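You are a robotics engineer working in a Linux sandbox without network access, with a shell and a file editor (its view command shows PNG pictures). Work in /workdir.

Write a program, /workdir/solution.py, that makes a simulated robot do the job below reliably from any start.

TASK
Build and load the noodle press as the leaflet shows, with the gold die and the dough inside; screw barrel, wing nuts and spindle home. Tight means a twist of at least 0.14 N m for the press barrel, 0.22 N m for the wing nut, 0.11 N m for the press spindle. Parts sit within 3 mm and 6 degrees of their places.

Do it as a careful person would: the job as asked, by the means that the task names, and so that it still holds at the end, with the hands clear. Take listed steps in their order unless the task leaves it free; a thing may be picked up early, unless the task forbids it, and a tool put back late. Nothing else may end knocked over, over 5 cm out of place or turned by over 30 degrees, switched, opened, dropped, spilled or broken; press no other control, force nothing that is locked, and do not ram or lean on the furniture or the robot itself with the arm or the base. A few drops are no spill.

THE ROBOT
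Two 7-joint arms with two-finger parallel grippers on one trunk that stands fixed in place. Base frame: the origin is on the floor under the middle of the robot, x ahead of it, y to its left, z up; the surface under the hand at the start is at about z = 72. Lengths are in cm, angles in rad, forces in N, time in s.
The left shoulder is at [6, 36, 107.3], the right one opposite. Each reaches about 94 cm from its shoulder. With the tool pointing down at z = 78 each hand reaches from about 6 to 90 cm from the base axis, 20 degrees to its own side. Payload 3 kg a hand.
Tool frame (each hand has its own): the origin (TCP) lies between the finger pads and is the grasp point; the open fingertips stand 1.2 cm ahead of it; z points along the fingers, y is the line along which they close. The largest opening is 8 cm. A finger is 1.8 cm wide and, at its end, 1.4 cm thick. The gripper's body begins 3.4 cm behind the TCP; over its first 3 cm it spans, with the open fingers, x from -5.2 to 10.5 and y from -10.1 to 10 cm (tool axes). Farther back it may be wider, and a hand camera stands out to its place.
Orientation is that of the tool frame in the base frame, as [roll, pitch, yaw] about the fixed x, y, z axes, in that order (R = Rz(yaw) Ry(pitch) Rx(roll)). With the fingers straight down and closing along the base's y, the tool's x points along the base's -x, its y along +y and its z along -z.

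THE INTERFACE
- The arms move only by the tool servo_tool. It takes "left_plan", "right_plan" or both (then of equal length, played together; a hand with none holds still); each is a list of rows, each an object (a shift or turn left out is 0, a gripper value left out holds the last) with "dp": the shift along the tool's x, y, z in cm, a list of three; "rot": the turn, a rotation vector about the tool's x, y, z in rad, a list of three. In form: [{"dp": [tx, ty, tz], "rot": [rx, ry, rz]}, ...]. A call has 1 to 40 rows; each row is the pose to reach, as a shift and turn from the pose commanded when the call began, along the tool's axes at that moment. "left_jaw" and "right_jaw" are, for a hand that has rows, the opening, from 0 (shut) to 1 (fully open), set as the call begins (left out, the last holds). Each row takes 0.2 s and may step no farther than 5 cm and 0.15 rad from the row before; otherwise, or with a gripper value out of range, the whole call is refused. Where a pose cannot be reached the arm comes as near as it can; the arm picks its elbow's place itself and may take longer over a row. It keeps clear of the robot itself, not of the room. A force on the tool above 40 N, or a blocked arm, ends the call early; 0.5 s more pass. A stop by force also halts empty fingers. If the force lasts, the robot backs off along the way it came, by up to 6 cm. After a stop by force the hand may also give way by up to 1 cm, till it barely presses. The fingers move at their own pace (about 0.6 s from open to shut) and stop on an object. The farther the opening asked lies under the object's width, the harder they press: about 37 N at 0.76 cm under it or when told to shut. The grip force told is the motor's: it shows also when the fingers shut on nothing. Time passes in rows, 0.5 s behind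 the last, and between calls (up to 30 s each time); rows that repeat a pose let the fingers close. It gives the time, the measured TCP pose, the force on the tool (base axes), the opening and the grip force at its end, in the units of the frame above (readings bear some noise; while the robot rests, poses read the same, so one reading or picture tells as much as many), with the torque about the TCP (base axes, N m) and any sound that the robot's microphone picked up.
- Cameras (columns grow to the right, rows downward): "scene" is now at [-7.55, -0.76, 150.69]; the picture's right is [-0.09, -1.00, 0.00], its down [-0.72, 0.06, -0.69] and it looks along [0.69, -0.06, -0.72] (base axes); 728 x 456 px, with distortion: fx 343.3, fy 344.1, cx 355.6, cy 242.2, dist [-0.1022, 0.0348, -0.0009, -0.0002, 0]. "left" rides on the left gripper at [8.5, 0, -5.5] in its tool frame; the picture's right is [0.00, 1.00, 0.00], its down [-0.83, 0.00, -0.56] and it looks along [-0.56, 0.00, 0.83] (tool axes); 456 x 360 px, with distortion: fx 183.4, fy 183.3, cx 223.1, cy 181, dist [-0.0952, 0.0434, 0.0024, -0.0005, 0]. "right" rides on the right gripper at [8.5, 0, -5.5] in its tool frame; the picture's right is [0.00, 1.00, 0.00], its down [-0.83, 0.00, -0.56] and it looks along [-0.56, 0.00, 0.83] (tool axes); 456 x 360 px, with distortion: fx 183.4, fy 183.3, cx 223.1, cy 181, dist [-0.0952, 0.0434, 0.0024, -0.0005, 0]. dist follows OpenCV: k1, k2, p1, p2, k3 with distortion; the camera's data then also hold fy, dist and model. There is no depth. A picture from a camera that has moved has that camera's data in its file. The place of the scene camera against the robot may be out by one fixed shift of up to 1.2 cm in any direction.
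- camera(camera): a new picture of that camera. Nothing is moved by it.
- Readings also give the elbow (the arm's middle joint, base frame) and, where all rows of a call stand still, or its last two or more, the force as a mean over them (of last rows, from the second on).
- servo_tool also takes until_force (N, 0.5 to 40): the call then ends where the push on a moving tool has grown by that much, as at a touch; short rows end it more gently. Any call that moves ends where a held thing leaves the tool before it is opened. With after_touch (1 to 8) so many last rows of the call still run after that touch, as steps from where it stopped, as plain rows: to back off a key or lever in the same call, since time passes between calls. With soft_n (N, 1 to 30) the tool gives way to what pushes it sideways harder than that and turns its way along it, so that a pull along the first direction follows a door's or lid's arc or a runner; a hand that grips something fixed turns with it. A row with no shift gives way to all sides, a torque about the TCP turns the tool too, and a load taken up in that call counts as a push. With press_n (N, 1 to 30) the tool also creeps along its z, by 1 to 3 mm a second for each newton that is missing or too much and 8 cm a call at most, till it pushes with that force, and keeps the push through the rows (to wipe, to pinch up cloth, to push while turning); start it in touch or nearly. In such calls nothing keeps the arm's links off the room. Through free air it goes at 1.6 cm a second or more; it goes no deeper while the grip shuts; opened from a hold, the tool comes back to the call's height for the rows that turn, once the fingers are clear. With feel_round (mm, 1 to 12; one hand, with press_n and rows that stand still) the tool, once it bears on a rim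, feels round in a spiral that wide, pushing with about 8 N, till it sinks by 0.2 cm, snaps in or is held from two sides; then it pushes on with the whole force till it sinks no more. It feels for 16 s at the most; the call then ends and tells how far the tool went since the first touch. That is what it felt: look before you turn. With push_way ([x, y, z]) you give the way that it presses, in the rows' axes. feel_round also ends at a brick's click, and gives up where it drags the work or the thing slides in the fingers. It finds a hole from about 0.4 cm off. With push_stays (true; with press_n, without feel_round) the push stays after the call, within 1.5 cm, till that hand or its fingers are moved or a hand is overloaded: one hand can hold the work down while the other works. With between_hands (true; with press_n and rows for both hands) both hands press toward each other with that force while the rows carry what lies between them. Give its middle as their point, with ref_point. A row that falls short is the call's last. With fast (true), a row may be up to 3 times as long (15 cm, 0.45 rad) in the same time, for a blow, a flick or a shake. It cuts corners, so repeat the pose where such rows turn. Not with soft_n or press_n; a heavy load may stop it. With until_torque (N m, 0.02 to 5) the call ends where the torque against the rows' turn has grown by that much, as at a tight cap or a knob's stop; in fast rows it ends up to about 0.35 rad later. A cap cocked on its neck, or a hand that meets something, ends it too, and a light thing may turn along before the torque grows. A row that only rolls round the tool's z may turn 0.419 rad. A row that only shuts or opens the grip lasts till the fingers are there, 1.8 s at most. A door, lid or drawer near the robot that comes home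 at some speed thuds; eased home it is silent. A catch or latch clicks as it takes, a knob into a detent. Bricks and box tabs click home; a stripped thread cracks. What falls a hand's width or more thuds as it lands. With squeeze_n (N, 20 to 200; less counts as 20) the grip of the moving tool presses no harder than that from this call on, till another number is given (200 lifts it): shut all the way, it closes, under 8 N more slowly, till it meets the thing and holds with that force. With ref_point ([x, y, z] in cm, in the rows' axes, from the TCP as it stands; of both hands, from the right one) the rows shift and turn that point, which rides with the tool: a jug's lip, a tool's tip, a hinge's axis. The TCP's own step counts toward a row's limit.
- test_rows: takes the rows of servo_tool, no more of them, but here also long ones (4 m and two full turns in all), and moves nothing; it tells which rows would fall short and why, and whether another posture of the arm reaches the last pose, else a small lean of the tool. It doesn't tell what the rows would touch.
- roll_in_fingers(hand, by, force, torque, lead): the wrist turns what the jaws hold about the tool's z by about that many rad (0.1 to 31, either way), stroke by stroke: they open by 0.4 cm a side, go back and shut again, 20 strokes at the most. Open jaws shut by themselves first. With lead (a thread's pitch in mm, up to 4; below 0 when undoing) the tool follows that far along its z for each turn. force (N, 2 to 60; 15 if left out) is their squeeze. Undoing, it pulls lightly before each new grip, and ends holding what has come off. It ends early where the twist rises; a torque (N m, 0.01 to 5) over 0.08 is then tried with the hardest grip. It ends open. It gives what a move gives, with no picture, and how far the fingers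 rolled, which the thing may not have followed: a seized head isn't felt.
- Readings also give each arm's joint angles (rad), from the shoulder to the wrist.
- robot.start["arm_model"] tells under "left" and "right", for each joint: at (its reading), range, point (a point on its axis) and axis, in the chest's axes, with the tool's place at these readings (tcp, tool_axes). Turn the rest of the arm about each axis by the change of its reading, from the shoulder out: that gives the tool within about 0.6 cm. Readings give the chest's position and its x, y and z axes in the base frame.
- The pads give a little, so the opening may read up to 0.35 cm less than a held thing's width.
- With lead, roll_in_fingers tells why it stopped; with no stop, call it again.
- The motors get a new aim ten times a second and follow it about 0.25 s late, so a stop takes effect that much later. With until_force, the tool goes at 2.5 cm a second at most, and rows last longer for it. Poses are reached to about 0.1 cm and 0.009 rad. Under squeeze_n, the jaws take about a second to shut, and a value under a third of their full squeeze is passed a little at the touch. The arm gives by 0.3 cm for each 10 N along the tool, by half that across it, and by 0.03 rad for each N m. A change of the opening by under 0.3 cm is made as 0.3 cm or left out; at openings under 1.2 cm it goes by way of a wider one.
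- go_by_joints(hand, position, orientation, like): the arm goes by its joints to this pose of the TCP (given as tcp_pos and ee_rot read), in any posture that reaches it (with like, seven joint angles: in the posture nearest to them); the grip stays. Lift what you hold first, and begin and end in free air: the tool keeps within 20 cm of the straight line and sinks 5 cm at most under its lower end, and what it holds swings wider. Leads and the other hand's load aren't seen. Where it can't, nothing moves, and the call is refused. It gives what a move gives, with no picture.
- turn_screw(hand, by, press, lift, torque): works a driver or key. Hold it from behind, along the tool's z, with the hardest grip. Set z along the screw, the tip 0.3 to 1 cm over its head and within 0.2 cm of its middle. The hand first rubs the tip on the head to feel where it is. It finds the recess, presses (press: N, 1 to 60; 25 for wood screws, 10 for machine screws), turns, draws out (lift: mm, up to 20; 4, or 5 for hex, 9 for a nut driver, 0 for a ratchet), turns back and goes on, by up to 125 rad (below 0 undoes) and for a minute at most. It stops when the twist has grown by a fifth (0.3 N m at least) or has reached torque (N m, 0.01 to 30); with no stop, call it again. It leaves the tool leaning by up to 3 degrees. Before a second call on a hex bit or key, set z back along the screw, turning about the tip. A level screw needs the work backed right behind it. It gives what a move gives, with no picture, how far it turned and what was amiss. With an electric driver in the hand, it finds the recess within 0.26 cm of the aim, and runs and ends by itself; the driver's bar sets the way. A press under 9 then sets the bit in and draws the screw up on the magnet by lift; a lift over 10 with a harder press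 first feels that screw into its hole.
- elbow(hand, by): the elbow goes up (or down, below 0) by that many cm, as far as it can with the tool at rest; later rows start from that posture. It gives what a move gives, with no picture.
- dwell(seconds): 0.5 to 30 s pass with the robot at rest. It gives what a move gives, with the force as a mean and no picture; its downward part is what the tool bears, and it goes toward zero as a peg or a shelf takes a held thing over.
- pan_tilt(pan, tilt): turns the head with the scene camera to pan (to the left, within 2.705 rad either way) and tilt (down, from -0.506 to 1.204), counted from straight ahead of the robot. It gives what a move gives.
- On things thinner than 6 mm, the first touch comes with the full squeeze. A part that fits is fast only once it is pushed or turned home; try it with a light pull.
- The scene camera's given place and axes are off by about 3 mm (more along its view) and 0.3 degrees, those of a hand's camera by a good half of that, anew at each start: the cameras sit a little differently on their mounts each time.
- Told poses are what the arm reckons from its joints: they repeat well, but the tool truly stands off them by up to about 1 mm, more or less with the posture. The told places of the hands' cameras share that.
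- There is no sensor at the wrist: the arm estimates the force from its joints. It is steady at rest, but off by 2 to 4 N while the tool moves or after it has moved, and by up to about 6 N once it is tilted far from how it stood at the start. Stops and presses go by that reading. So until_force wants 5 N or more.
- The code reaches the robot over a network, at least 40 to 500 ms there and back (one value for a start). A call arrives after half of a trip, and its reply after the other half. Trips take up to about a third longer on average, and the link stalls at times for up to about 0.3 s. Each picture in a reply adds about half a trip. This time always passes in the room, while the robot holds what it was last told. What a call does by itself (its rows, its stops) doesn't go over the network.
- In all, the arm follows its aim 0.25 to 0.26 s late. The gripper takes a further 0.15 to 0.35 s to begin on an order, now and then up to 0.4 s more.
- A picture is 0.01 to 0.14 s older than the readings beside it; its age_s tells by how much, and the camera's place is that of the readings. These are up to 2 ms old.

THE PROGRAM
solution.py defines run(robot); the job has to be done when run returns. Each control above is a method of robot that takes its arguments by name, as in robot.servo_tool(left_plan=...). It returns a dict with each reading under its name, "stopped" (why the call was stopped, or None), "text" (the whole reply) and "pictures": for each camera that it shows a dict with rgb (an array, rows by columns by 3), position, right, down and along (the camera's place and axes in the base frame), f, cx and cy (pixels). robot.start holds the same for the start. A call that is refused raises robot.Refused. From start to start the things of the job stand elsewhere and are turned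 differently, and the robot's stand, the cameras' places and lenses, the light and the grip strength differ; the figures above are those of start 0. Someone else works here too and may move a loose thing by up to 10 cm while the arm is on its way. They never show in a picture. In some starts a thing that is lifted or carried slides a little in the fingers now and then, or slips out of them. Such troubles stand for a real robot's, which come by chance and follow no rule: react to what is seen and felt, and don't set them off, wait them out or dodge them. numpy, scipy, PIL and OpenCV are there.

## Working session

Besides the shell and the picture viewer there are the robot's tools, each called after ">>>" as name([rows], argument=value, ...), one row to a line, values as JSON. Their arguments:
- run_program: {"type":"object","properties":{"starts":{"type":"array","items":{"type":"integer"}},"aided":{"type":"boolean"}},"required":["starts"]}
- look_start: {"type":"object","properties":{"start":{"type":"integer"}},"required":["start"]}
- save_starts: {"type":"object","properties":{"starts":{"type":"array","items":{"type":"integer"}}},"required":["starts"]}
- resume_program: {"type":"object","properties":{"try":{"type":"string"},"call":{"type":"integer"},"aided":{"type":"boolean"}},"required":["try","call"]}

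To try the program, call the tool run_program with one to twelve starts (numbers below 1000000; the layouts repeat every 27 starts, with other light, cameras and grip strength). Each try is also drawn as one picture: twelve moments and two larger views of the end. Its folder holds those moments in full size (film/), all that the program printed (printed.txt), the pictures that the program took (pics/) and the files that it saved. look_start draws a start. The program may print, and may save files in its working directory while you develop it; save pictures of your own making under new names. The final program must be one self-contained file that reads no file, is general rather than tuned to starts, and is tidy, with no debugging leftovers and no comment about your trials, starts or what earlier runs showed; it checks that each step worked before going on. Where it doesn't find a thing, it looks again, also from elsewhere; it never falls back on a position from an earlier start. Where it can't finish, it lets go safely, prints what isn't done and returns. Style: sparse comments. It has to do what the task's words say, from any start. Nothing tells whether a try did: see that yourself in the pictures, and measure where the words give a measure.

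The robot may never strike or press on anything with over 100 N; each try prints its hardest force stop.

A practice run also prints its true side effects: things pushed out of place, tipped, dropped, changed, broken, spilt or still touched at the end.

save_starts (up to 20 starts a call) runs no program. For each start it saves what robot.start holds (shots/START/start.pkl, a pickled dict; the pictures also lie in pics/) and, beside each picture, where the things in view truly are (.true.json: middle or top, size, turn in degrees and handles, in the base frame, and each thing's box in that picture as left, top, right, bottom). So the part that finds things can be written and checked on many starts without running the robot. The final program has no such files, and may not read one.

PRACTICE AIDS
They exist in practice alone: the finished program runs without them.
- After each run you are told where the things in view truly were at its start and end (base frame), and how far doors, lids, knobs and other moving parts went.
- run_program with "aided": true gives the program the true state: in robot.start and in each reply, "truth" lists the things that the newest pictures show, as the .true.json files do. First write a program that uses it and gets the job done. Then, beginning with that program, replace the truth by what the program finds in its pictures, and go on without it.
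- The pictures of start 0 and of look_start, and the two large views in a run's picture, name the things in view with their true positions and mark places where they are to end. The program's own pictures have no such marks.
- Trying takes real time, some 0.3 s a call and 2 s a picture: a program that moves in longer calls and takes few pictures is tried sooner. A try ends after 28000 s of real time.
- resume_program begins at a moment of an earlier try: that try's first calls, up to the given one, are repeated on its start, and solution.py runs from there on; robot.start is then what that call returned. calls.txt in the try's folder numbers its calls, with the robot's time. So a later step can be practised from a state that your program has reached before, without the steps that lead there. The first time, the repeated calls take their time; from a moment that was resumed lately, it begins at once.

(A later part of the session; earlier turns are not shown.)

```bash
cd /workdir; grep -n "yoke\|shift\|!!\|stop" runs/036_start8/log.txt | cut -c1-190 | head -60; cat src/55_find.py
```

```text
2:  25 #18 v7 survey yoke 1.00 [89.68 13.77 72.71] t8 y-95.7 ERR [-0.02  0.07 -0.19] t8 y84
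13:  75 #26 v8 shift stand 1.27 [-5.5, -4.8, -6.6] [ 0.05 -0.19  0.55] [-6.04  1.98  0.  ]
15:!! preparation: there is no way to take the nut
16:!! preparation: there is no way to take the nut
17:!! preparation: there is no way to take the nut
19: 156 #52 v18 again yoke 1.00 [89.69 13.79 72.68] t8 y-95.6 ERR [-0.01  0.09 -0.22] t8 y84
117:== yoke at call 201
118: 513 #205 v47 look yoke 1.08 [89.81 13.55 73.06] t0 y-96.0 ERR [ 0.11 -0.25  0.16] t8 y84
119: 517 #207 v48 look yoke 1.01 [89.81 13.54 73.05] t0 y-96.1 ERR [ 0.11 -0.26  0.15] t8 y84
120: 517 #207 v48 both yoke 1.05 [89.81 13.54 73.05] t0 y-96.1 ERR [ 0.11 -0.26  0.15] t8 y84
121: 517 #207 v48 move yoke 27.93 [89.81 13.54 73.05] t0 y-96.1 left hold((-2.5, 0, 0), 3.0, 'seat') [63.6  16.12 74.36]
122: 531 #211 v48 grip yoke 0.00 21.30 [ 0.12 -0.    0.54]
123:!! yoke: the fingers did not close on the yoke as planned
124:== yoke at call 213
125: 538 #215 v49 look yoke 1.09 [90.67 13.38 72.63] t0 y-82.4 ERR [-0.03 -0.22  0.03] t0 y98
126: 542 #217 v50 look yoke 1.11 [90.69 13.39 72.67] t0 y-82.3 ERR [-0.01 -0.21  0.07] t0 y98
127: 542 #217 v50 both yoke 1.10 [90.68 13.39 72.65] t0 y-82.3 ERR [-0.02 -0.21  0.05] t0 y98
128: 542 #217 v50 move yoke 30.90 [90.68 13.39 72.65] t0 y-82.3 left hold((-5, 0, 0), 3.0, '') [64.25 18.53 74.76]
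129:   > stop: stopped in row 2 (left hand): the force on the tool passed its limit at 40 N (the readings are from after the stop); the commanded pose is now the measured one
130: 555 #221 v50 grip yoke 0.00 15.60 [0.31 0.3  0.57]
131:!! yoke: the fingers did not close on the yoke as planned
132:== yoke at call 223
133: 561 #225 v51 look yoke 1.07 [89.44 12.8  72.59] t0 y-90.1 ERR [-0.06 -0.2  -0.01] t0 y90
134: 565 #227 v52 look yoke 1.08 [89.43 12.83 72.66] t0 y-90.2 ERR [-0.07 -0.17  0.06] t0 y90
135: 565 #227 v52 both yoke 1.08 [89.43 12.82 72.65] t0 y-90.1 ERR [-0.07 -0.18  0.05] t0 y90
136: 565 #227 v52 move yoke 31.72 [89.43 12.82 72.65] t0 y-90.1 left hold((-5, 0, 0), 3.0, '') [64.25 18.53 74.76]
137: 579 #231 v52 grip yoke 0.00 21.30 [0.18 0.08 0.53]
138:!! yoke: the fingers did not close on the yoke as planned
139: 609 #250 v60 again yoke 1.04 [89.56 12.67 72.37] t0 y-89.9 ERR [ 0.06  0.07 -0.23] t0 y90
145:== yoke at call 250
146: 634 #253 v61 look yoke 1.07 [89.4  12.44 72.62] t0 y-90.1 ERR [-0.1  -0.16  0.02] t0 y90
147: 637 #255 v62 look yoke 1.08 [89.45 12.43 72.63] t0 y-90.1 ERR [-0.05 -0.17  0.03] t0 y90
148: 637 #255 v62 both yoke 1.07 [89.43 12.43 72.62] t0 y-90.1 ERR [-0.07 -0.17  0.02] t0 y90
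149: 637 #255 v62 move yoke 31.63 [89.43 12.43 72.62] t0 y-90.1 left hold((-5, 0, 0), 3.0, '') [62.95 17.25 74.79]
150:   > stop: stopped in row 1 (left hand): the force on the tool passed its limit at 40 N (the readings are from after the stop); the commanded pose is now the measured one
151: 651 #259 v62 grip yoke 0.00 21.10 [0.16 0.14 0.52]
152:!! yoke: the fingers did not close on the yoke as planned
153:== yoke at call 261
154: 657 #263 v63 look yoke 1.06 [89.4  11.74 72.6 ] t0 y-90.2 ERR [-0.1  -0.16  0.  ] t0 y90
155: 661 #265 v64 look yoke 1.07 [89.41 11.74 72.64] t0 y-90.1 ERR [-0.09 -0.16  0.04] t0 y90
156: 661 #265 v64 both yoke 1.07 [89.41 11.74 72.64] t0 y-90.1 ERR [-0.09 -0.16  0.04] t0 y90
157: 661 #265 v64 move yoke 31.54 [89.41 11.74 72.64] t0 y-90.1 left hold((-5, 0, 0), 3.0, '') [62.95 17.25 74.77]
158: 675 #269 v64 grip yoke 0.00 21.00 [0.2  0.18 0.51]
159:!! yoke: the fingers did not close on the yoke as planned
160: 709 #288 v72 again yoke 1.05 [89.54 11.6  72.38] t0 y-89.7 ERR [ 0.04 -0.   -0.22] t0 y90
165:== yoke at call 288
166: 736 #291 v73 look yoke 1.06 [89.41 11.4  72.66] t0 y-90.0 ERR [-0.09 -0.2   0.06] t0 y90
167: 739 #293 v74 look yoke 1.08 [89.42 11.41 72.65] t0 y-89.9 ERR [-0.08 -0.19  0.05] t0 y90
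168: 739 #293 v74 both yoke 1.07 [89.42 11.4  72.64] t0 y-89.9 ERR [-0.08 -0.2   0.04] t0 y90
169: 739 #293 v74 move yoke 31.54 [89.42 11.4  72.64] t0 y-89.9 left hold((-5, 0, 0), 3.0, '') [62.95 17.25 74.77]
170: 753 #297 v74 grip yoke 0.00 20.60 [ 0.18 -0.08  0.51]
171:!! yoke: the fingers did not close on the yoke as planned
172:== yoke at call 299
173: 760 #301 v75 look yoke 1.08 [89.73 11.29 72.58] t0 y-91.4 ERR [-0.07 -0.21 -0.02] t0 y89
174: 764 #303 v76 look yoke 1.09 [89.74 11.29 72.62] t0 y-91.5 ERR [-0.06 -0.21  0.02] t0 y89
175: 764 #303 v76 both yoke 1.09 [89.74 11.29 72.61] t0 y-91.5 ERR [-0.06 -0.21  0.01] t0 y89
176: 764 #303 v76 move yoke 34.36 [89.74 11.29 72.61] t0 y-91.5 left hold((-5, 0, 0), 3.0, '') [62.95 17.25 74.8 ]
177:   > stop: stopped in row 1 (left hand): the force on the tool passed its limit at 40 N (the readings are from after the stop); the commanded pose is now the measured one
178: 778 #307 v76 grip yoke 0.00 19.00 [0.23 0.15 0.53]
179:!! yoke: the fingers did not close on the yoke as planned
# ---------------------------------------------------------------- finding things

GRID = np.stack(np.meshgrid(np.arange(55, 110, 0.5), np.arange(-64, 38, 0.5), [0], indexing='ij'), -1)[:, :, 0]
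# the ways a thing can rest: the vertical in its own axes, the height of its middle and the odds against that way
RESTS = {
    'board': [(Z, 0.6, 0)], 'stand': [(Z, 0, 0)], 'ribbon die': [(Z, 0.5, 0)], 'die': [(Z, 0.5, 0)],
    'bridge': [(Z, 0.8, 0), (-Z, 0.8, 0.2)], 'yoke': [(Z, 0.6, 0), (Y, 1.5, 0.2)],
    'cup': [(Z, 1.8, 0), (-Z, 1.8, 0.15), ((0, 1, 0.07), 2.65, 0.15)],
    'barrel': [(Z, 2.9, 0), (-Z, 2.9, 0.15), ((0, 1, -0.13), 2.4, 0.15)],
    'dough': [(Z, 1.6, 0), (Y, 1.43, 0.15)],
    'piston': [(Z, 1.5, 0), (-Z, 1.5, 0.15), ((0, 1, -0.35), 1.35, 0.15)],
    'nut': [((0.34, 0.94, 0), 0.82, 0), ((-0.34, 0.94, 0), 0.82, 0), (Z, 1.05, 0.03), (-Z, 1.05, 0.15)],
    'spindle': [(Y, 1.93, 0), (-Z, 3.15, 0.15)],
}


def calibrate(views):
    """Sets a camera's colour gains by the green board, and its place by the finger pads."""
    lens = views[0].lens
    r, g, b = pixels = np.vstack([v.picture['rgb'].reshape(-1, 3)[::5] for v in views]).T.astype(float)
    green = (g > r) & (g < 1.3 * r) & (g > 1.4 * b)
    if green.sum() < 500:
        raise Trouble('the green board is not in sight')
    lens.gain = BOARD_RGB / np.median(pixels[:, green], 1)
    pads = [fit(Thing('pads', v.tool), [v], [], [0.3] * 3 + [0] * 3, bare=True).thing for v in views]
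    lens.offset = lens.offset - np.median([(inv(v.tool) @ p.T)[:3, 3] for v, p in zip(views, pads)], 0)
    lens.calibrated = True


def clue_maps(kind, views, known):
    """For each view: the edges, the kind's colour and what is in sight. The floor beyond the table has no colour."""
    maps, board = [], next((t for t in known if t.kind == 'board'), None)
    for view in views:
        colour, mask = view.likeness(kind), view.uncovered(known)
        if board:
            table = view.project(carry(board.T, TABLE_TOP)).astype(np.int32)
            colour = colour * cv2.fillPoly(np.zeros_like(mask), [table], 1)
            cv2.polylines(mask, [table], True, 0, 6)
        maps.append(np.dstack([view.grain, colour - 0.35, np.ones_like(colour)]) * mask[..., None])
    return maps


def match(thing, shifts, views, maps):
    """For each shift of the thing, how well its edges and colour agree with the pictures."""
    shape, score, sight = thing.shape, np.zeros(len(shifts)), np.zeros(len(shifts))
    core = carry(thing.T, shape.core)
    for view, clues in zip(views, maps):
        if view.sees(core, []).any():
            index = view.outline(thing)
            index = index[::1 + len(index) // (50 if len(shifts) > 1 else 500)]
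            points, _, normals, weights = view.edges(thing, index)
            nx, ny = normals.T
            seen = lookup(clues, view.project(np.vstack([points, core]) + shifts[:, None]))
            rim, inside = seen[:, :len(points)], seen[:, len(points):]
            weights = weights / weights.sum()
            score += dot(rim[..., :2], np.c_[nx * nx - ny * ny, 2 * nx * ny]) @ weights
            score += 0.6 * inside[..., 2].mean(1)
            sight += rim[..., 3] @ weights
    return score / (sight.clip(0.6) + min(0.7, 0.2 * len(views)))


def top_view(views, maps, height):
    """How much each place of the grid looks like the kind, seen on a plane at this height above the table."""
    seen = sum(lookup(clues, v.project(GRID + (TABLE + height) * Z)) for v, clues in zip(views, maps))
    return (seen[..., 2] + 0.35 * seen[..., 3]) / (seen[..., 3] + 0.2 * min(len(views), 5))


def find_leaflet(views, known):
    """Finds the leaflet by the line along which its foot stands on the table."""
    heat, best, best_score = top_view(views, clue_maps('leaflet', views, known), 0), [], 120
    around = np.moveaxis(np.mgrid[-46:47, -46:47, :1], 0, -1)[:, :, 0] / 2
    for yaw in np.radians(np.arange(-130, -49, 2)):
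        along, back, _ = np.moveaxis(around @ turn(yaw * Z), -1, 0)
        scores = cv2.filter2D(heat, -1, (abs(along) < 21) * np.sign(back) * (abs(back) < 2.5), borderType=cv2.BORDER_CONSTANT)
        if scores.max() > best_score:
            foot = GRID[np.unravel_index(scores.argmax(), scores.shape)] + TABLE * Z
            best, best_score = [Thing('leaflet', pose(foot, turn(yaw * Z)))], scores.max()
    return best


def spots(kind, views, maps, near, within):
    """Places on the table where the pictures suggest this kind of thing."""
    heat = top_view(views, maps, 0.8 + RESTS[kind][0][1]) ** 2 * (GRID[..., 0] < 97)
    heat = cv2.GaussianBlur(heat, (0, 0), 0.6 * SHAPES[kind].radius, borderType=cv2.BORDER_CONSTANT)
    if near is not None:
        heat *= norm((GRID - near)[..., :2]) < within
    found, peak = [], heat.max()
    while len(found) < (6 if LOOKS[kind] is METAL else 3) and heat.max() > max(0.2 * peak, 0.003):
        found.append(GRID[np.unravel_index(heat.argmax(), heat.shape)])
        heat[norm(GRID - found[-1]) < max(3, 0.4 * SHAPES[kind].radius)] = 0
    return found


def nearest_rest(thing):
    rests = [(unit(np.array(up, float)), height, against) for up, height, against in RESTS[thing.kind]]
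    if thing.kind in ROUND:
        rests = [(np.r_[norm(up[:2]) * unit(thing.up[:2]), up[2]], height, against) for up, height, against in rests]
    return max(rests, key=lambda rest: rest[0] @ thing.up)


def footing(thing, world):
    """How far the thing floats above the floor, and the way in which the floor rises under it."""
    points = carry(thing.T, thing.shape.points)
    floor = floor_height(points, world)
    rise = across((floor - floor.mean()) @ (points - thing.p), Z)
    return (points[:, 2] - floor).min(), unit(rise) * (np.ptp(floor) > 0.1)


def laid_flat(thing, world):
    up, height, _ = nearest_rest(thing)
    z = thing.p[2] if thing.kind in BARS else floor_height(thing.p[None], world)[0] + height
    return Thing(thing.kind, pose([*thing.p[:2], z], turn(swing(thing.T[:3, :3] @ up, Z)) @ thing.T[:3, :3]))


def polish(starts, views, known, maps):
    """The best fit of a loose thing from these starts, lying flat or leaning, and its score."""
    kind, tried = starts[0].kind, []
    tilt = min(0.15, 0.7 / starts[0].shape.radius)

    def attempt(start, flat):
        slack = [0.4, 0.4, 0.4 * (kind in BARS), 0, 0, 0.15] if flat else [0.4, 0.4, 0.2, 0.1, 0.1, 0.15]
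        thing = fit(laid_flat(start, known) if flat else start, views, known, slack).thing
        gap, rise = footing(thing, known)
        against = nearest_rest(thing)[2] + (0 if flat else 0.02 if rise.any() or kind in BARS else 0.15 if kind == 'spindle' else 0.08)
        against += 0.25 * max(-0.15 - gap, (gap - 0.2) * (kind not in BARS), 0)
        tried.append((match(thing, np.zeros((1, 3)), views, maps)[0] - against, thing))

    def best():
        return max(tried, key=lambda t: t[0])[::-1]

    for start in starts:
        attempt(start, True)
    for start in {id(t): t for t in (best()[0], *starts[:3])}.values() if kind not in FIXED else ():
        attempt(start, False)
        rise = footing(start, known)[1]
        for angle in (0.15, 0.3, 0.5) if rise.any() and kind not in BARS else ():
            leaning = Thing(kind, moved(laid_flat(start, known).T, np.r_[0, 0, 0, np.cross(rise, Z) * angle]))
            attempt(Thing(kind, shifted(leaning.T, -footing(leaning, known)[0] * Z)), False)
    for i, step in enumerate(np.random.default_rng(0).normal(size=(8 * (kind not in FIXED), 6))):
        attempt(Thing(kind, moved(best()[0].T, step * [0.3, 0.3, 0.1, tilt, tilt, tilt])), i % 2 == 0)
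    return best()


def find(kind, views, known, near=None, within=3.0):
    """The likeliest thing of this kind that the known things do not account for, and its score."""
    maps, radius, trials = clue_maps(kind, views, known), SHAPES[kind].radius, []
    steps = np.linspace(-1, 1, 9) * (0.9 + 0.25 * radius)
    shifts = np.array(list(itertools.product(steps, steps, (0, 0.7, 1.3) if kind in BARS else (0,))))
    blurs = [0.35 * (steps[1] - steps[0]) * v.picture['f'] / (v.eye[2] - TABLE) for v in views]
    soft = [cv2.GaussianBlur(m, (0, 0), b) * np.float32([np.hypot(1, b / 2)] * 2 + [1, 1]) for m, b in zip(maps, blurs)]
    for place, spot in enumerate(spots(kind, views, maps, near, within)):
        for up, height, against in RESTS[kind]:
            on_end = abs(up[2]) == 1
            count = 1 if on_end and kind in (*ROUND, 'ribbon die') else 48 if radius > 6 else 20
            start = pose(R=turn(swing(unit(np.array(up, float)), Z)))
            for yaw in -np.arange(max(count // 2, 1) if on_end else count) * 2 * np.pi / count:
                thing = Thing(kind, shifted(spin(yaw) @ start, spot + (floor_height(spot[None], known)[0] + height) * Z))
                scores = match(thing, shifts, views, soft)
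                trials.append((against - scores.max(), (place, up[2]), Thing(kind, shifted(thing.T, shifts[scores.argmax()]))))
    trials.sort(key=lambda t: t[0])
    best_of_its_sort = {sort: thing for _, sort, thing in trials[::-1]}
    starts = [thing for _, _, thing in trials[:5]]
    starts += [thing for _, sort, thing in trials[5:] if best_of_its_sort[sort] is thing][:4]
    if radius > 6:
        starts = [fit(t, views, known, [2, 2, 0.3, 0.03, 0.03, 0.2], (0.08 * radius, 0.04 * radius)).thing for t in starts[:3]]
    return polish(starts, views, known, maps) if starts else (None, 0)


def furnishings(board):
    """The board with what is fixed on it."""
    if board.T[1, 0] > 0:
        board = Thing('board', board.T @ spin(np.pi))
    return [board, Thing('rails', board.T @ pose([-21.5, 5, 0])), Thing('block', board.T @ pose([26, 9.5, 0]))]
```

```bash
cd /workdir; grep -h "stand stand\|^==\|shift" runs/036_start16/log.txt runs/036_start33/log.txt runs/036_start11/log.txt runs/036_start2/log.txt | awk '/^==/{printf "\n%s: ", $2; next} /shift/{printf "SHIFT "; next} {for(i=1;i<=NF;i++) if ($i ~ /^y-?[0-9]+\./) printf "%s ", $i}' | head -70; echo; cat tmp/dry.py | head -80; cat tmp/dryall.sh
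```

```text
cup: y-90.0 y-90.1 
bridge: y-90.1 y-90.1 
die: y-90.1 y-90.2 
barrel: y-90.1 y-94.5 
dough: y-94.7 y-94.8 
piston: y-94.7 y-94.8 y-94.8 
yoke: y-94.7 y-94.7 
nut: y-94.4 y-94.8 
nut: 
nut: 
nut: 
nut: 
nut: 
nut: 
nut: 
cup: y-90.1 y-90.1 
bridge: y-90.1 y-89.9 
die: 
die: 
die: y-90.0 y-90.0 y-90.0 
barrel: y-90.2 y-97.1 
dough: y-97.3 y-97.3 
piston: y-97.3 y-97.2 y-97.3 
yoke: y-97.3 y-97.3 
nut: 
nut: y-97.2 y-97.8 
nut: y-97.7 y-97.5 
spindle: y-97.6 y-97.7 y-89.9 SHIFT y-72.8 
cup: y-72.8 y-72.9 
bridge: y-72.9 y-72.7 
die: y-72.9 y-72.9 
barrel: y-72.9 y-78.0 
dough: y-78.1 y-78.2 
piston: y-78.3 y-78.1 
yoke: y-78.0 y-78.1 y-78.1 
nut: y-78.1 y-78.1 
nut: y-78.3 y-78.3 
spindle: y-78.3 y-78.7 y-89.8 SHIFT y-103.6 
cup: y-102.4 y-102.3 y-102.3 
bridge: y-102.3 y-102.3 
die: y-102.4 y-102.2 y-102.3 
barrel: y-102.3 y-106.9 
dough: y-107.1 y-107.0 
piston: y-106.9 y-106.9 y-107.0 
yoke: y-107.3 y-107.4 
nut: y-106.8 y-106.9 
nut: y-107.1 y-107.0 
spindle: y-106.7 y-106.7 
# kinematic dry run of the whole logic on true layouts
import sys,time,traceback
exec(open('/workdir/tmp/data.py').read())
np.set_printoptions(precision=1,suppress=True,linewidth=200)
OUT=[]
def fmt(T): return '(%.0f,%.0f)'%(T[0,3],T[1,3])
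def note(tag,kind,value,thing=None,*more):
    if tag=='move': OUT.append('%s%s:%s%.0f%s'%(kind,fmt(thing.T),more[0][0],value,'' if more[2] is False else '>(%.0f,%.0f)'%tuple(more[2][:2])))
    if tag=='shift': OUT.append('SHIFT%s'%more[-1][:2])
    if tag=='sweep': OUT.append('[%.1f]'%(value-more[0]))
class Refused(Exception): pass
class Fake:
    Refused=Refused
    def __init__(s):
        s.T={'left':tool([57.5,18.6,104.2],0.),'right':tool([55,-26,104.3],0.)}; s.o={'left':8,'right':8}; s.t=0; s.tw=0; s.roll={h:posture(h,s.T[h])[1] for h in s.T}; s.start=s.reply(); s.tw=0
    def reply(s):
        r=dict(stopped=None,time=s.t)
        for h,T in s.T.items():
            r.update({h+'_tcp_pos':T[:3,3].copy(),h+'_ee_rot':Rotation.from_matrix(T[:3,:3]).as_euler('xyz'),h+'_opening':s.o[h],h+'_grasp_force':20,h+'_contact_force':[0,0,0],h+'_ft_torque':[0,0,s.tw],h+'_joint angles':[0]*6+[float(posture(h,T)[1])]})
        return r
    def servo_tool(s,**k):
        for h in s.T:
            if h+'_plan' in k:
                rows=k[h+'_plan']; assert 1<=len(rows)<=40,len(rows)
                P=pose([r['dp'] for r in rows],turn(np.array([r['rot'] for r in rows]))); Q=np.concatenate([np.eye(4)[None],P]); d=inv(Q[:-1])@Q[1:]
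                w=rotvec(d); only=(norm(d[:,:3,3])<1e-6)&(norm(w[:,:2])<1e-6)
                if (norm(d[:,:3,3])>5).any() or (norm(w)>np.where(only,0.419,0.15)).any(): OUT.append('REFUSED %.2f %.2f'%(norm(d[:,:3,3]).max(),norm(w).max()))
                sp=posture(h,s.T[h]@P)[0].min()
                if sp<-0.6: OUT.append('reach%.1f'%sp)
                s.tw=1.0*(len(rows)==1 and abs(rows[0]['rot'][2]-0.03)<1e-6)
                s.T[h]=s.T[h]@P[-1]; s.t+=0.8+0.2*len(rows)
                if h+'_jaw' in k: s.o[h]=8*k[h+'_jaw'] or WIDTH[0]
        return s.reply()
WIDTH=[1]
_grip=grip
def grip(cell,part,grasp): WIDTH[0]=grasp.hold.width; return _grip(cell,part,grasp)
Hand.look=lambda s:None
Cell.locate=lambda s,part,views,within:(part,1)
Cell.follow_stand=lambda *a:1
Cell.follow_load=lambda *a:1
sits_right=lambda *a:True
fit=lambda t,*a,**k:Fit(t,1,100)
def survey(s):
    if s.stand: raise SystemError('survey')
    s.overview_=[h.go(aimed(np.array([*LOOKOUTS[h.name][-1][:2],105]),0,.33),8) for h in sorted(s.hands.values(),key=lambda h:h.name)]
    s.fixed=[t for t in W if t.kind in FIXED[:4]]; s.stand=[t for t in W if t.kind=='stand'][0]; s.home=s.stand.p.copy(); s.loose=[t for t in W if t.kind not in FIXED]; C[0]=s
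Cell.survey=survey
_print=print
def print(*a): OUT.append('!!'+' '.join(map(str,a)))
C=[None]
def layout(s):
    L=[]
    for f in glob.glob(f'/workdir/shots/{s}/pics/000_*.true.json'):
        T=json.load(open(f)); L.append(dict(truth=T['things'] if isinstance(T,dict) else T))
    for f in glob.glob(f'/workdir/runs/03[012]_start{s+27}/log.pkl'): L+=pickle.load(open(f,'rb'))[:8]
    L=all_truth(L); exec(open('/workdir/tmp/truthcell.py').read(),globals())
    return from_truth(L)
if __name__=='__main__':
  for s in (map(int,sys.argv[1:]) if sys.argv[1:] else range(27)):
    W=layout(s); OUT.clear(); t0=time.time(); r=Fake()
    try: run(r)
    except Exception as e: OUT.append('EXC '+traceback.format_exc()[-500:] if not isinstance(e,SystemError) else 'needs survey')
    _print(s,'y0 %.0f'%C[0].home[1],'off',(C[0].stand.p-C[0].home)[:2],'%.0fs cpu %.0fs'%(r.t,time.time()-t0),' '.join(OUT),flush=True)
cd /workdir; export OMP_NUM_THREADS=1 OPENBLAS_NUM_THREADS=1
python3 tmp/dry.py 0 2 4 6 8 10 12 14 16 18 20 22 24 26 > tmp/p1.txt 2>&1 &
python3 tmp/dry.py 1 3 5 7 9 11 13 15 17 19 21 25 > tmp/p2.txt 2>&1; wait
```

```bash
cd /workdir; for s in 16 33 11 2; do echo "== $s"; awk '/== barrel/{f=1} /== dough/{f=0} f' runs/036_start$s/log.txt | grep "stroke\|more\|sweep" | cut -c1-130 | sed 's/stroke barrel/S/; s/more screw/m/'; done
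```

```text
== 16
 226 #100 v24 sweep barrel 2.72 0.42
 232 #102 v24 S 0.00 0.03 4.07 25.80  [-0.04  0.09  2.89] [0.4, 5.1, -0.4]
 238 #104 v24 S 2.08 0.07 4.07 25.30  [0.01 0.05 2.97] [-0.4, 3.7, 0.6]
 246 #106 v24 S 4.16 0.09 4.07 26.00  [-0.01  0.    2.9 ] [0.3, 3.9, 0.0]
 253 #109 v24 S 6.25 0.07 4.03 26.00  [0.03 0.03 2.77] [0.3, -1.0, 1.0]
 259 #111 v24 S 8.33 0.11 4.03 25.90  [0.01 0.07 2.84] [0.5, 2.7, -0.5]
 265 #113 v24 S 10.42 0.02 4.03 25.40  [0.01 0.01 2.89] [0.7, 4.3, 0.5]
 271 #115 v24 S 12.51 0.12 4.03 26.50  [-0.01  0.03  2.76] [-0.1, 4.9, -0.8]
 279 #118 v24 S 14.60 -0.07 4.03 25.40  [0.   0.04 2.73] [1.1, -0.1, 0.3]
 285 #120 v24 S 16.69 0.01 3.95 23.60  [-0.05  0.    2.88] [-0.1, 0.0, -0.6]
 291 #123 v24 m 0.28 4.03 25.50 0.44
 292 #124 v24 m 0.24 4.03 25.30 0.44
 293 #125 v24 m 0.25 4.03 25.50 0.44
 294 #126 v24 m 0.21 4.03 25.40 0.44
 295 #127 v24 m 0.24 4.03 25.10 0.44
 296 #128 v24 m 0.17 4.03 25.40 0.44
 297 #129 v24 m 0.21 4.03 25.30 0.44
 301 #130 v24 S 18.77 0.21 4.07 28.20  [0.02 0.05 2.72] [-0.7, -1.0, 0.2]
 306 #133 v24 m 0.01 4.07 25.30 0.46
 307 #134 v24 m 0.02 4.03 24.40 0.46
 308 #135 v24 m -0.04 4.03 24.30 0.46
 309 #136 v24 m 0.02 3.99 23.60 0.46
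 310 #137 v24 m -0.02 3.95 22.30 0.46
 311 #138 v24 m 0.35 3.95 21.30 0.46
 312 #139 v24 m 0.47 3.95 23.00 0.46
== 33
 260 #138 v34 sweep barrel 2.68 0.43
 267 #142 v34 S 0.00 0.07 3.99 25.90  [-0.01  0.04  2.79] [2.3, -4.8, 0.4]
 273 #145 v34 S 1.99 0.06 4.06 26.80  [-0.03  0.03  2.9 ] [2.3, -2.3, 0.5]
 279 #147 v34 S 4.03 0.10 4.06 25.80  [-0.08 -0.03  2.86] [0.1, -3.8, 1.1]
 284 #149 v34 S 6.06 -0.14 4.06 26.00  [-0.05 -0.    2.86] [-0.9, -2.7, 1.5]
 290 #151 v34 S 8.10 -0.06 4.06 26.50  [-0.01 -0.04  2.91] [-5.1, -5.9, 0.7]
 298 #154 v34 S 10.14 -0.12 4.03 26.10  [-0.02 -0.07  2.86] [0.7, -1.0, -1.3]
 305 #156 v34 S 12.16 -0.10 3.99 26.20  [-0.   -0.02  2.81] [-0.8, -1.9, 0.6]
 310 #158 v34 S 14.19 -0.02 3.95 25.80  [0.02 0.06 2.77] [0.9, -0.2, 0.8]
 315 #160 v34 S 16.23 -0.02 3.99 26.90  [-0.03 -0.03  2.74] [0.3, -0.7, 0.7]
 320 #163 v34 m 0.00 4.03 25.70 0.37
 321 #164 v34 m 0.05 4.03 26.30 0.37
 322 #165 v34 m 0.15 4.03 25.90 0.37
 323 #166 v34 m 0.11 4.03 26.40 0.37
 324 #167 v34 m 0.09 4.03 26.80 0.37
 325 #168 v34 m 0.11 4.03 26.10 0.37
 326 #169 v34 m 0.16 4.03 26.70 0.37
 328 #170 v34 S 18.26 0.42 3.95 23.60  [0.03 0.03 2.96] [-0.1, -1.1, 2.1]
 333 #173 v34 m 0.61 4.03 26.60 0.37
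== 11
 293 #128 v29 sweep barrel 3.02 0.72
 302 #132 v29 S 0.00 -0.05 3.95 23.40  [0.06 0.03 2.89] [2.7, -1.3, 1.5]
 310 #135 v29 S 2.05 0.08 3.98 25.70  [ 0.01 -0.11  2.86] [1.5, -1.6, 0.6]
 317 #138 v29 S 4.13 0.03 3.95 26.20  [-0.02 -0.07  2.9 ] [2.5, 2.0, -0.2]
 323 #140 v29 S 6.21 -0.06 3.95 26.20  [ 0.   -0.09  2.88] [-0.7, -3.0, 0.7]
 329 #142 v29 S 8.30 0.05 3.95 26.40  [ 0.01 -0.05  2.81] [0.5, -3.1, -0.8]
 337 #145 v29 S 10.39 0.04 3.95 26.80  [-0.02 -0.05  2.79] [2.1, -1.0, 1.6]
 343 #147 v29 S 12.47 -0.04 3.95 26.60  [-0.03 -0.08  2.84] [3.7, -0.5, -0.7]
 349 #149 v29 S 14.55 0.01 3.95 27.10  [ 0.   -0.09  2.77] [1.1, -1.9, 0.3]
 356 #152 v29 S 16.64 0.04 4.00 25.70 9 (right hand): the torque grew by the amount [0.01 0.04 2.78] [1.6, 0.2, 0.7]
 358 #154 v29 m 0.31 4.03 25.90 0.40
 359 #155 v29 m 0.58 4.03 25.90 0.40
== 2
 278 #136 v40 sweep barrel 2.51 0.21
 286 #141 v40 S 0.00 -0.12 4.06 26.80  [-0.09  0.15  2.96] [-0.5, -2.8, 4.7]
 291 #144 v40 S 2.04 -0.06 4.03 26.10  [-0.04  0.1   2.89] [0.8, 0.6, -0.1]
 296 #146 v40 S 4.13 -0.10 3.98 26.70  [-0.1   0.02  2.88] [-2.6, 2.0, 0.1]
 301 #148 v40 S 6.21 -0.14 3.96 25.70  [-0.06  0.02  2.86] [-5.8, 1.1, 1.3]
 307 #150 v40 S 8.30 0.04 3.96 27.00  [-0.04  0.04  2.94] [-9.8, -1.9, 1.8]
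 312 #152 v40 S 10.39 -0.06 3.96 26.80  [-0.    0.03  2.81] [-8.9, -0.2, 2.0]
 319 #155 v40 S 12.46 -0.05 3.96 27.30  [-0.03  0.03  2.73] [-6.4, -0.4, 4.6]
 325 #157 v40 S 14.54 -0.14 3.96 26.90  [-0.03  0.04  2.68] [-3.3, 2.3, -0.5]
 330 #159 v40 S 16.62 0.10 3.96 26.90  [-0.02  0.01  2.82] [-5.2, 0.6, 0.3]
 336 #162 v40 m 0.10 3.96 26.80 0.33
 337 #163 v40 m 0.04 3.96 26.60 0.33
 337 #164 v40 m 0.11 3.96 26.60 0.33
 338 #165 v40 m 0.14 3.96 27.10 0.33
 339 #166 v40 m 0.13 3.96 27.30 0.33
 340 #167 v40 m 0.09 3.96 27.20 0.33
 341 #168 v40 m 0.36 3.96 27.40 0.33
```

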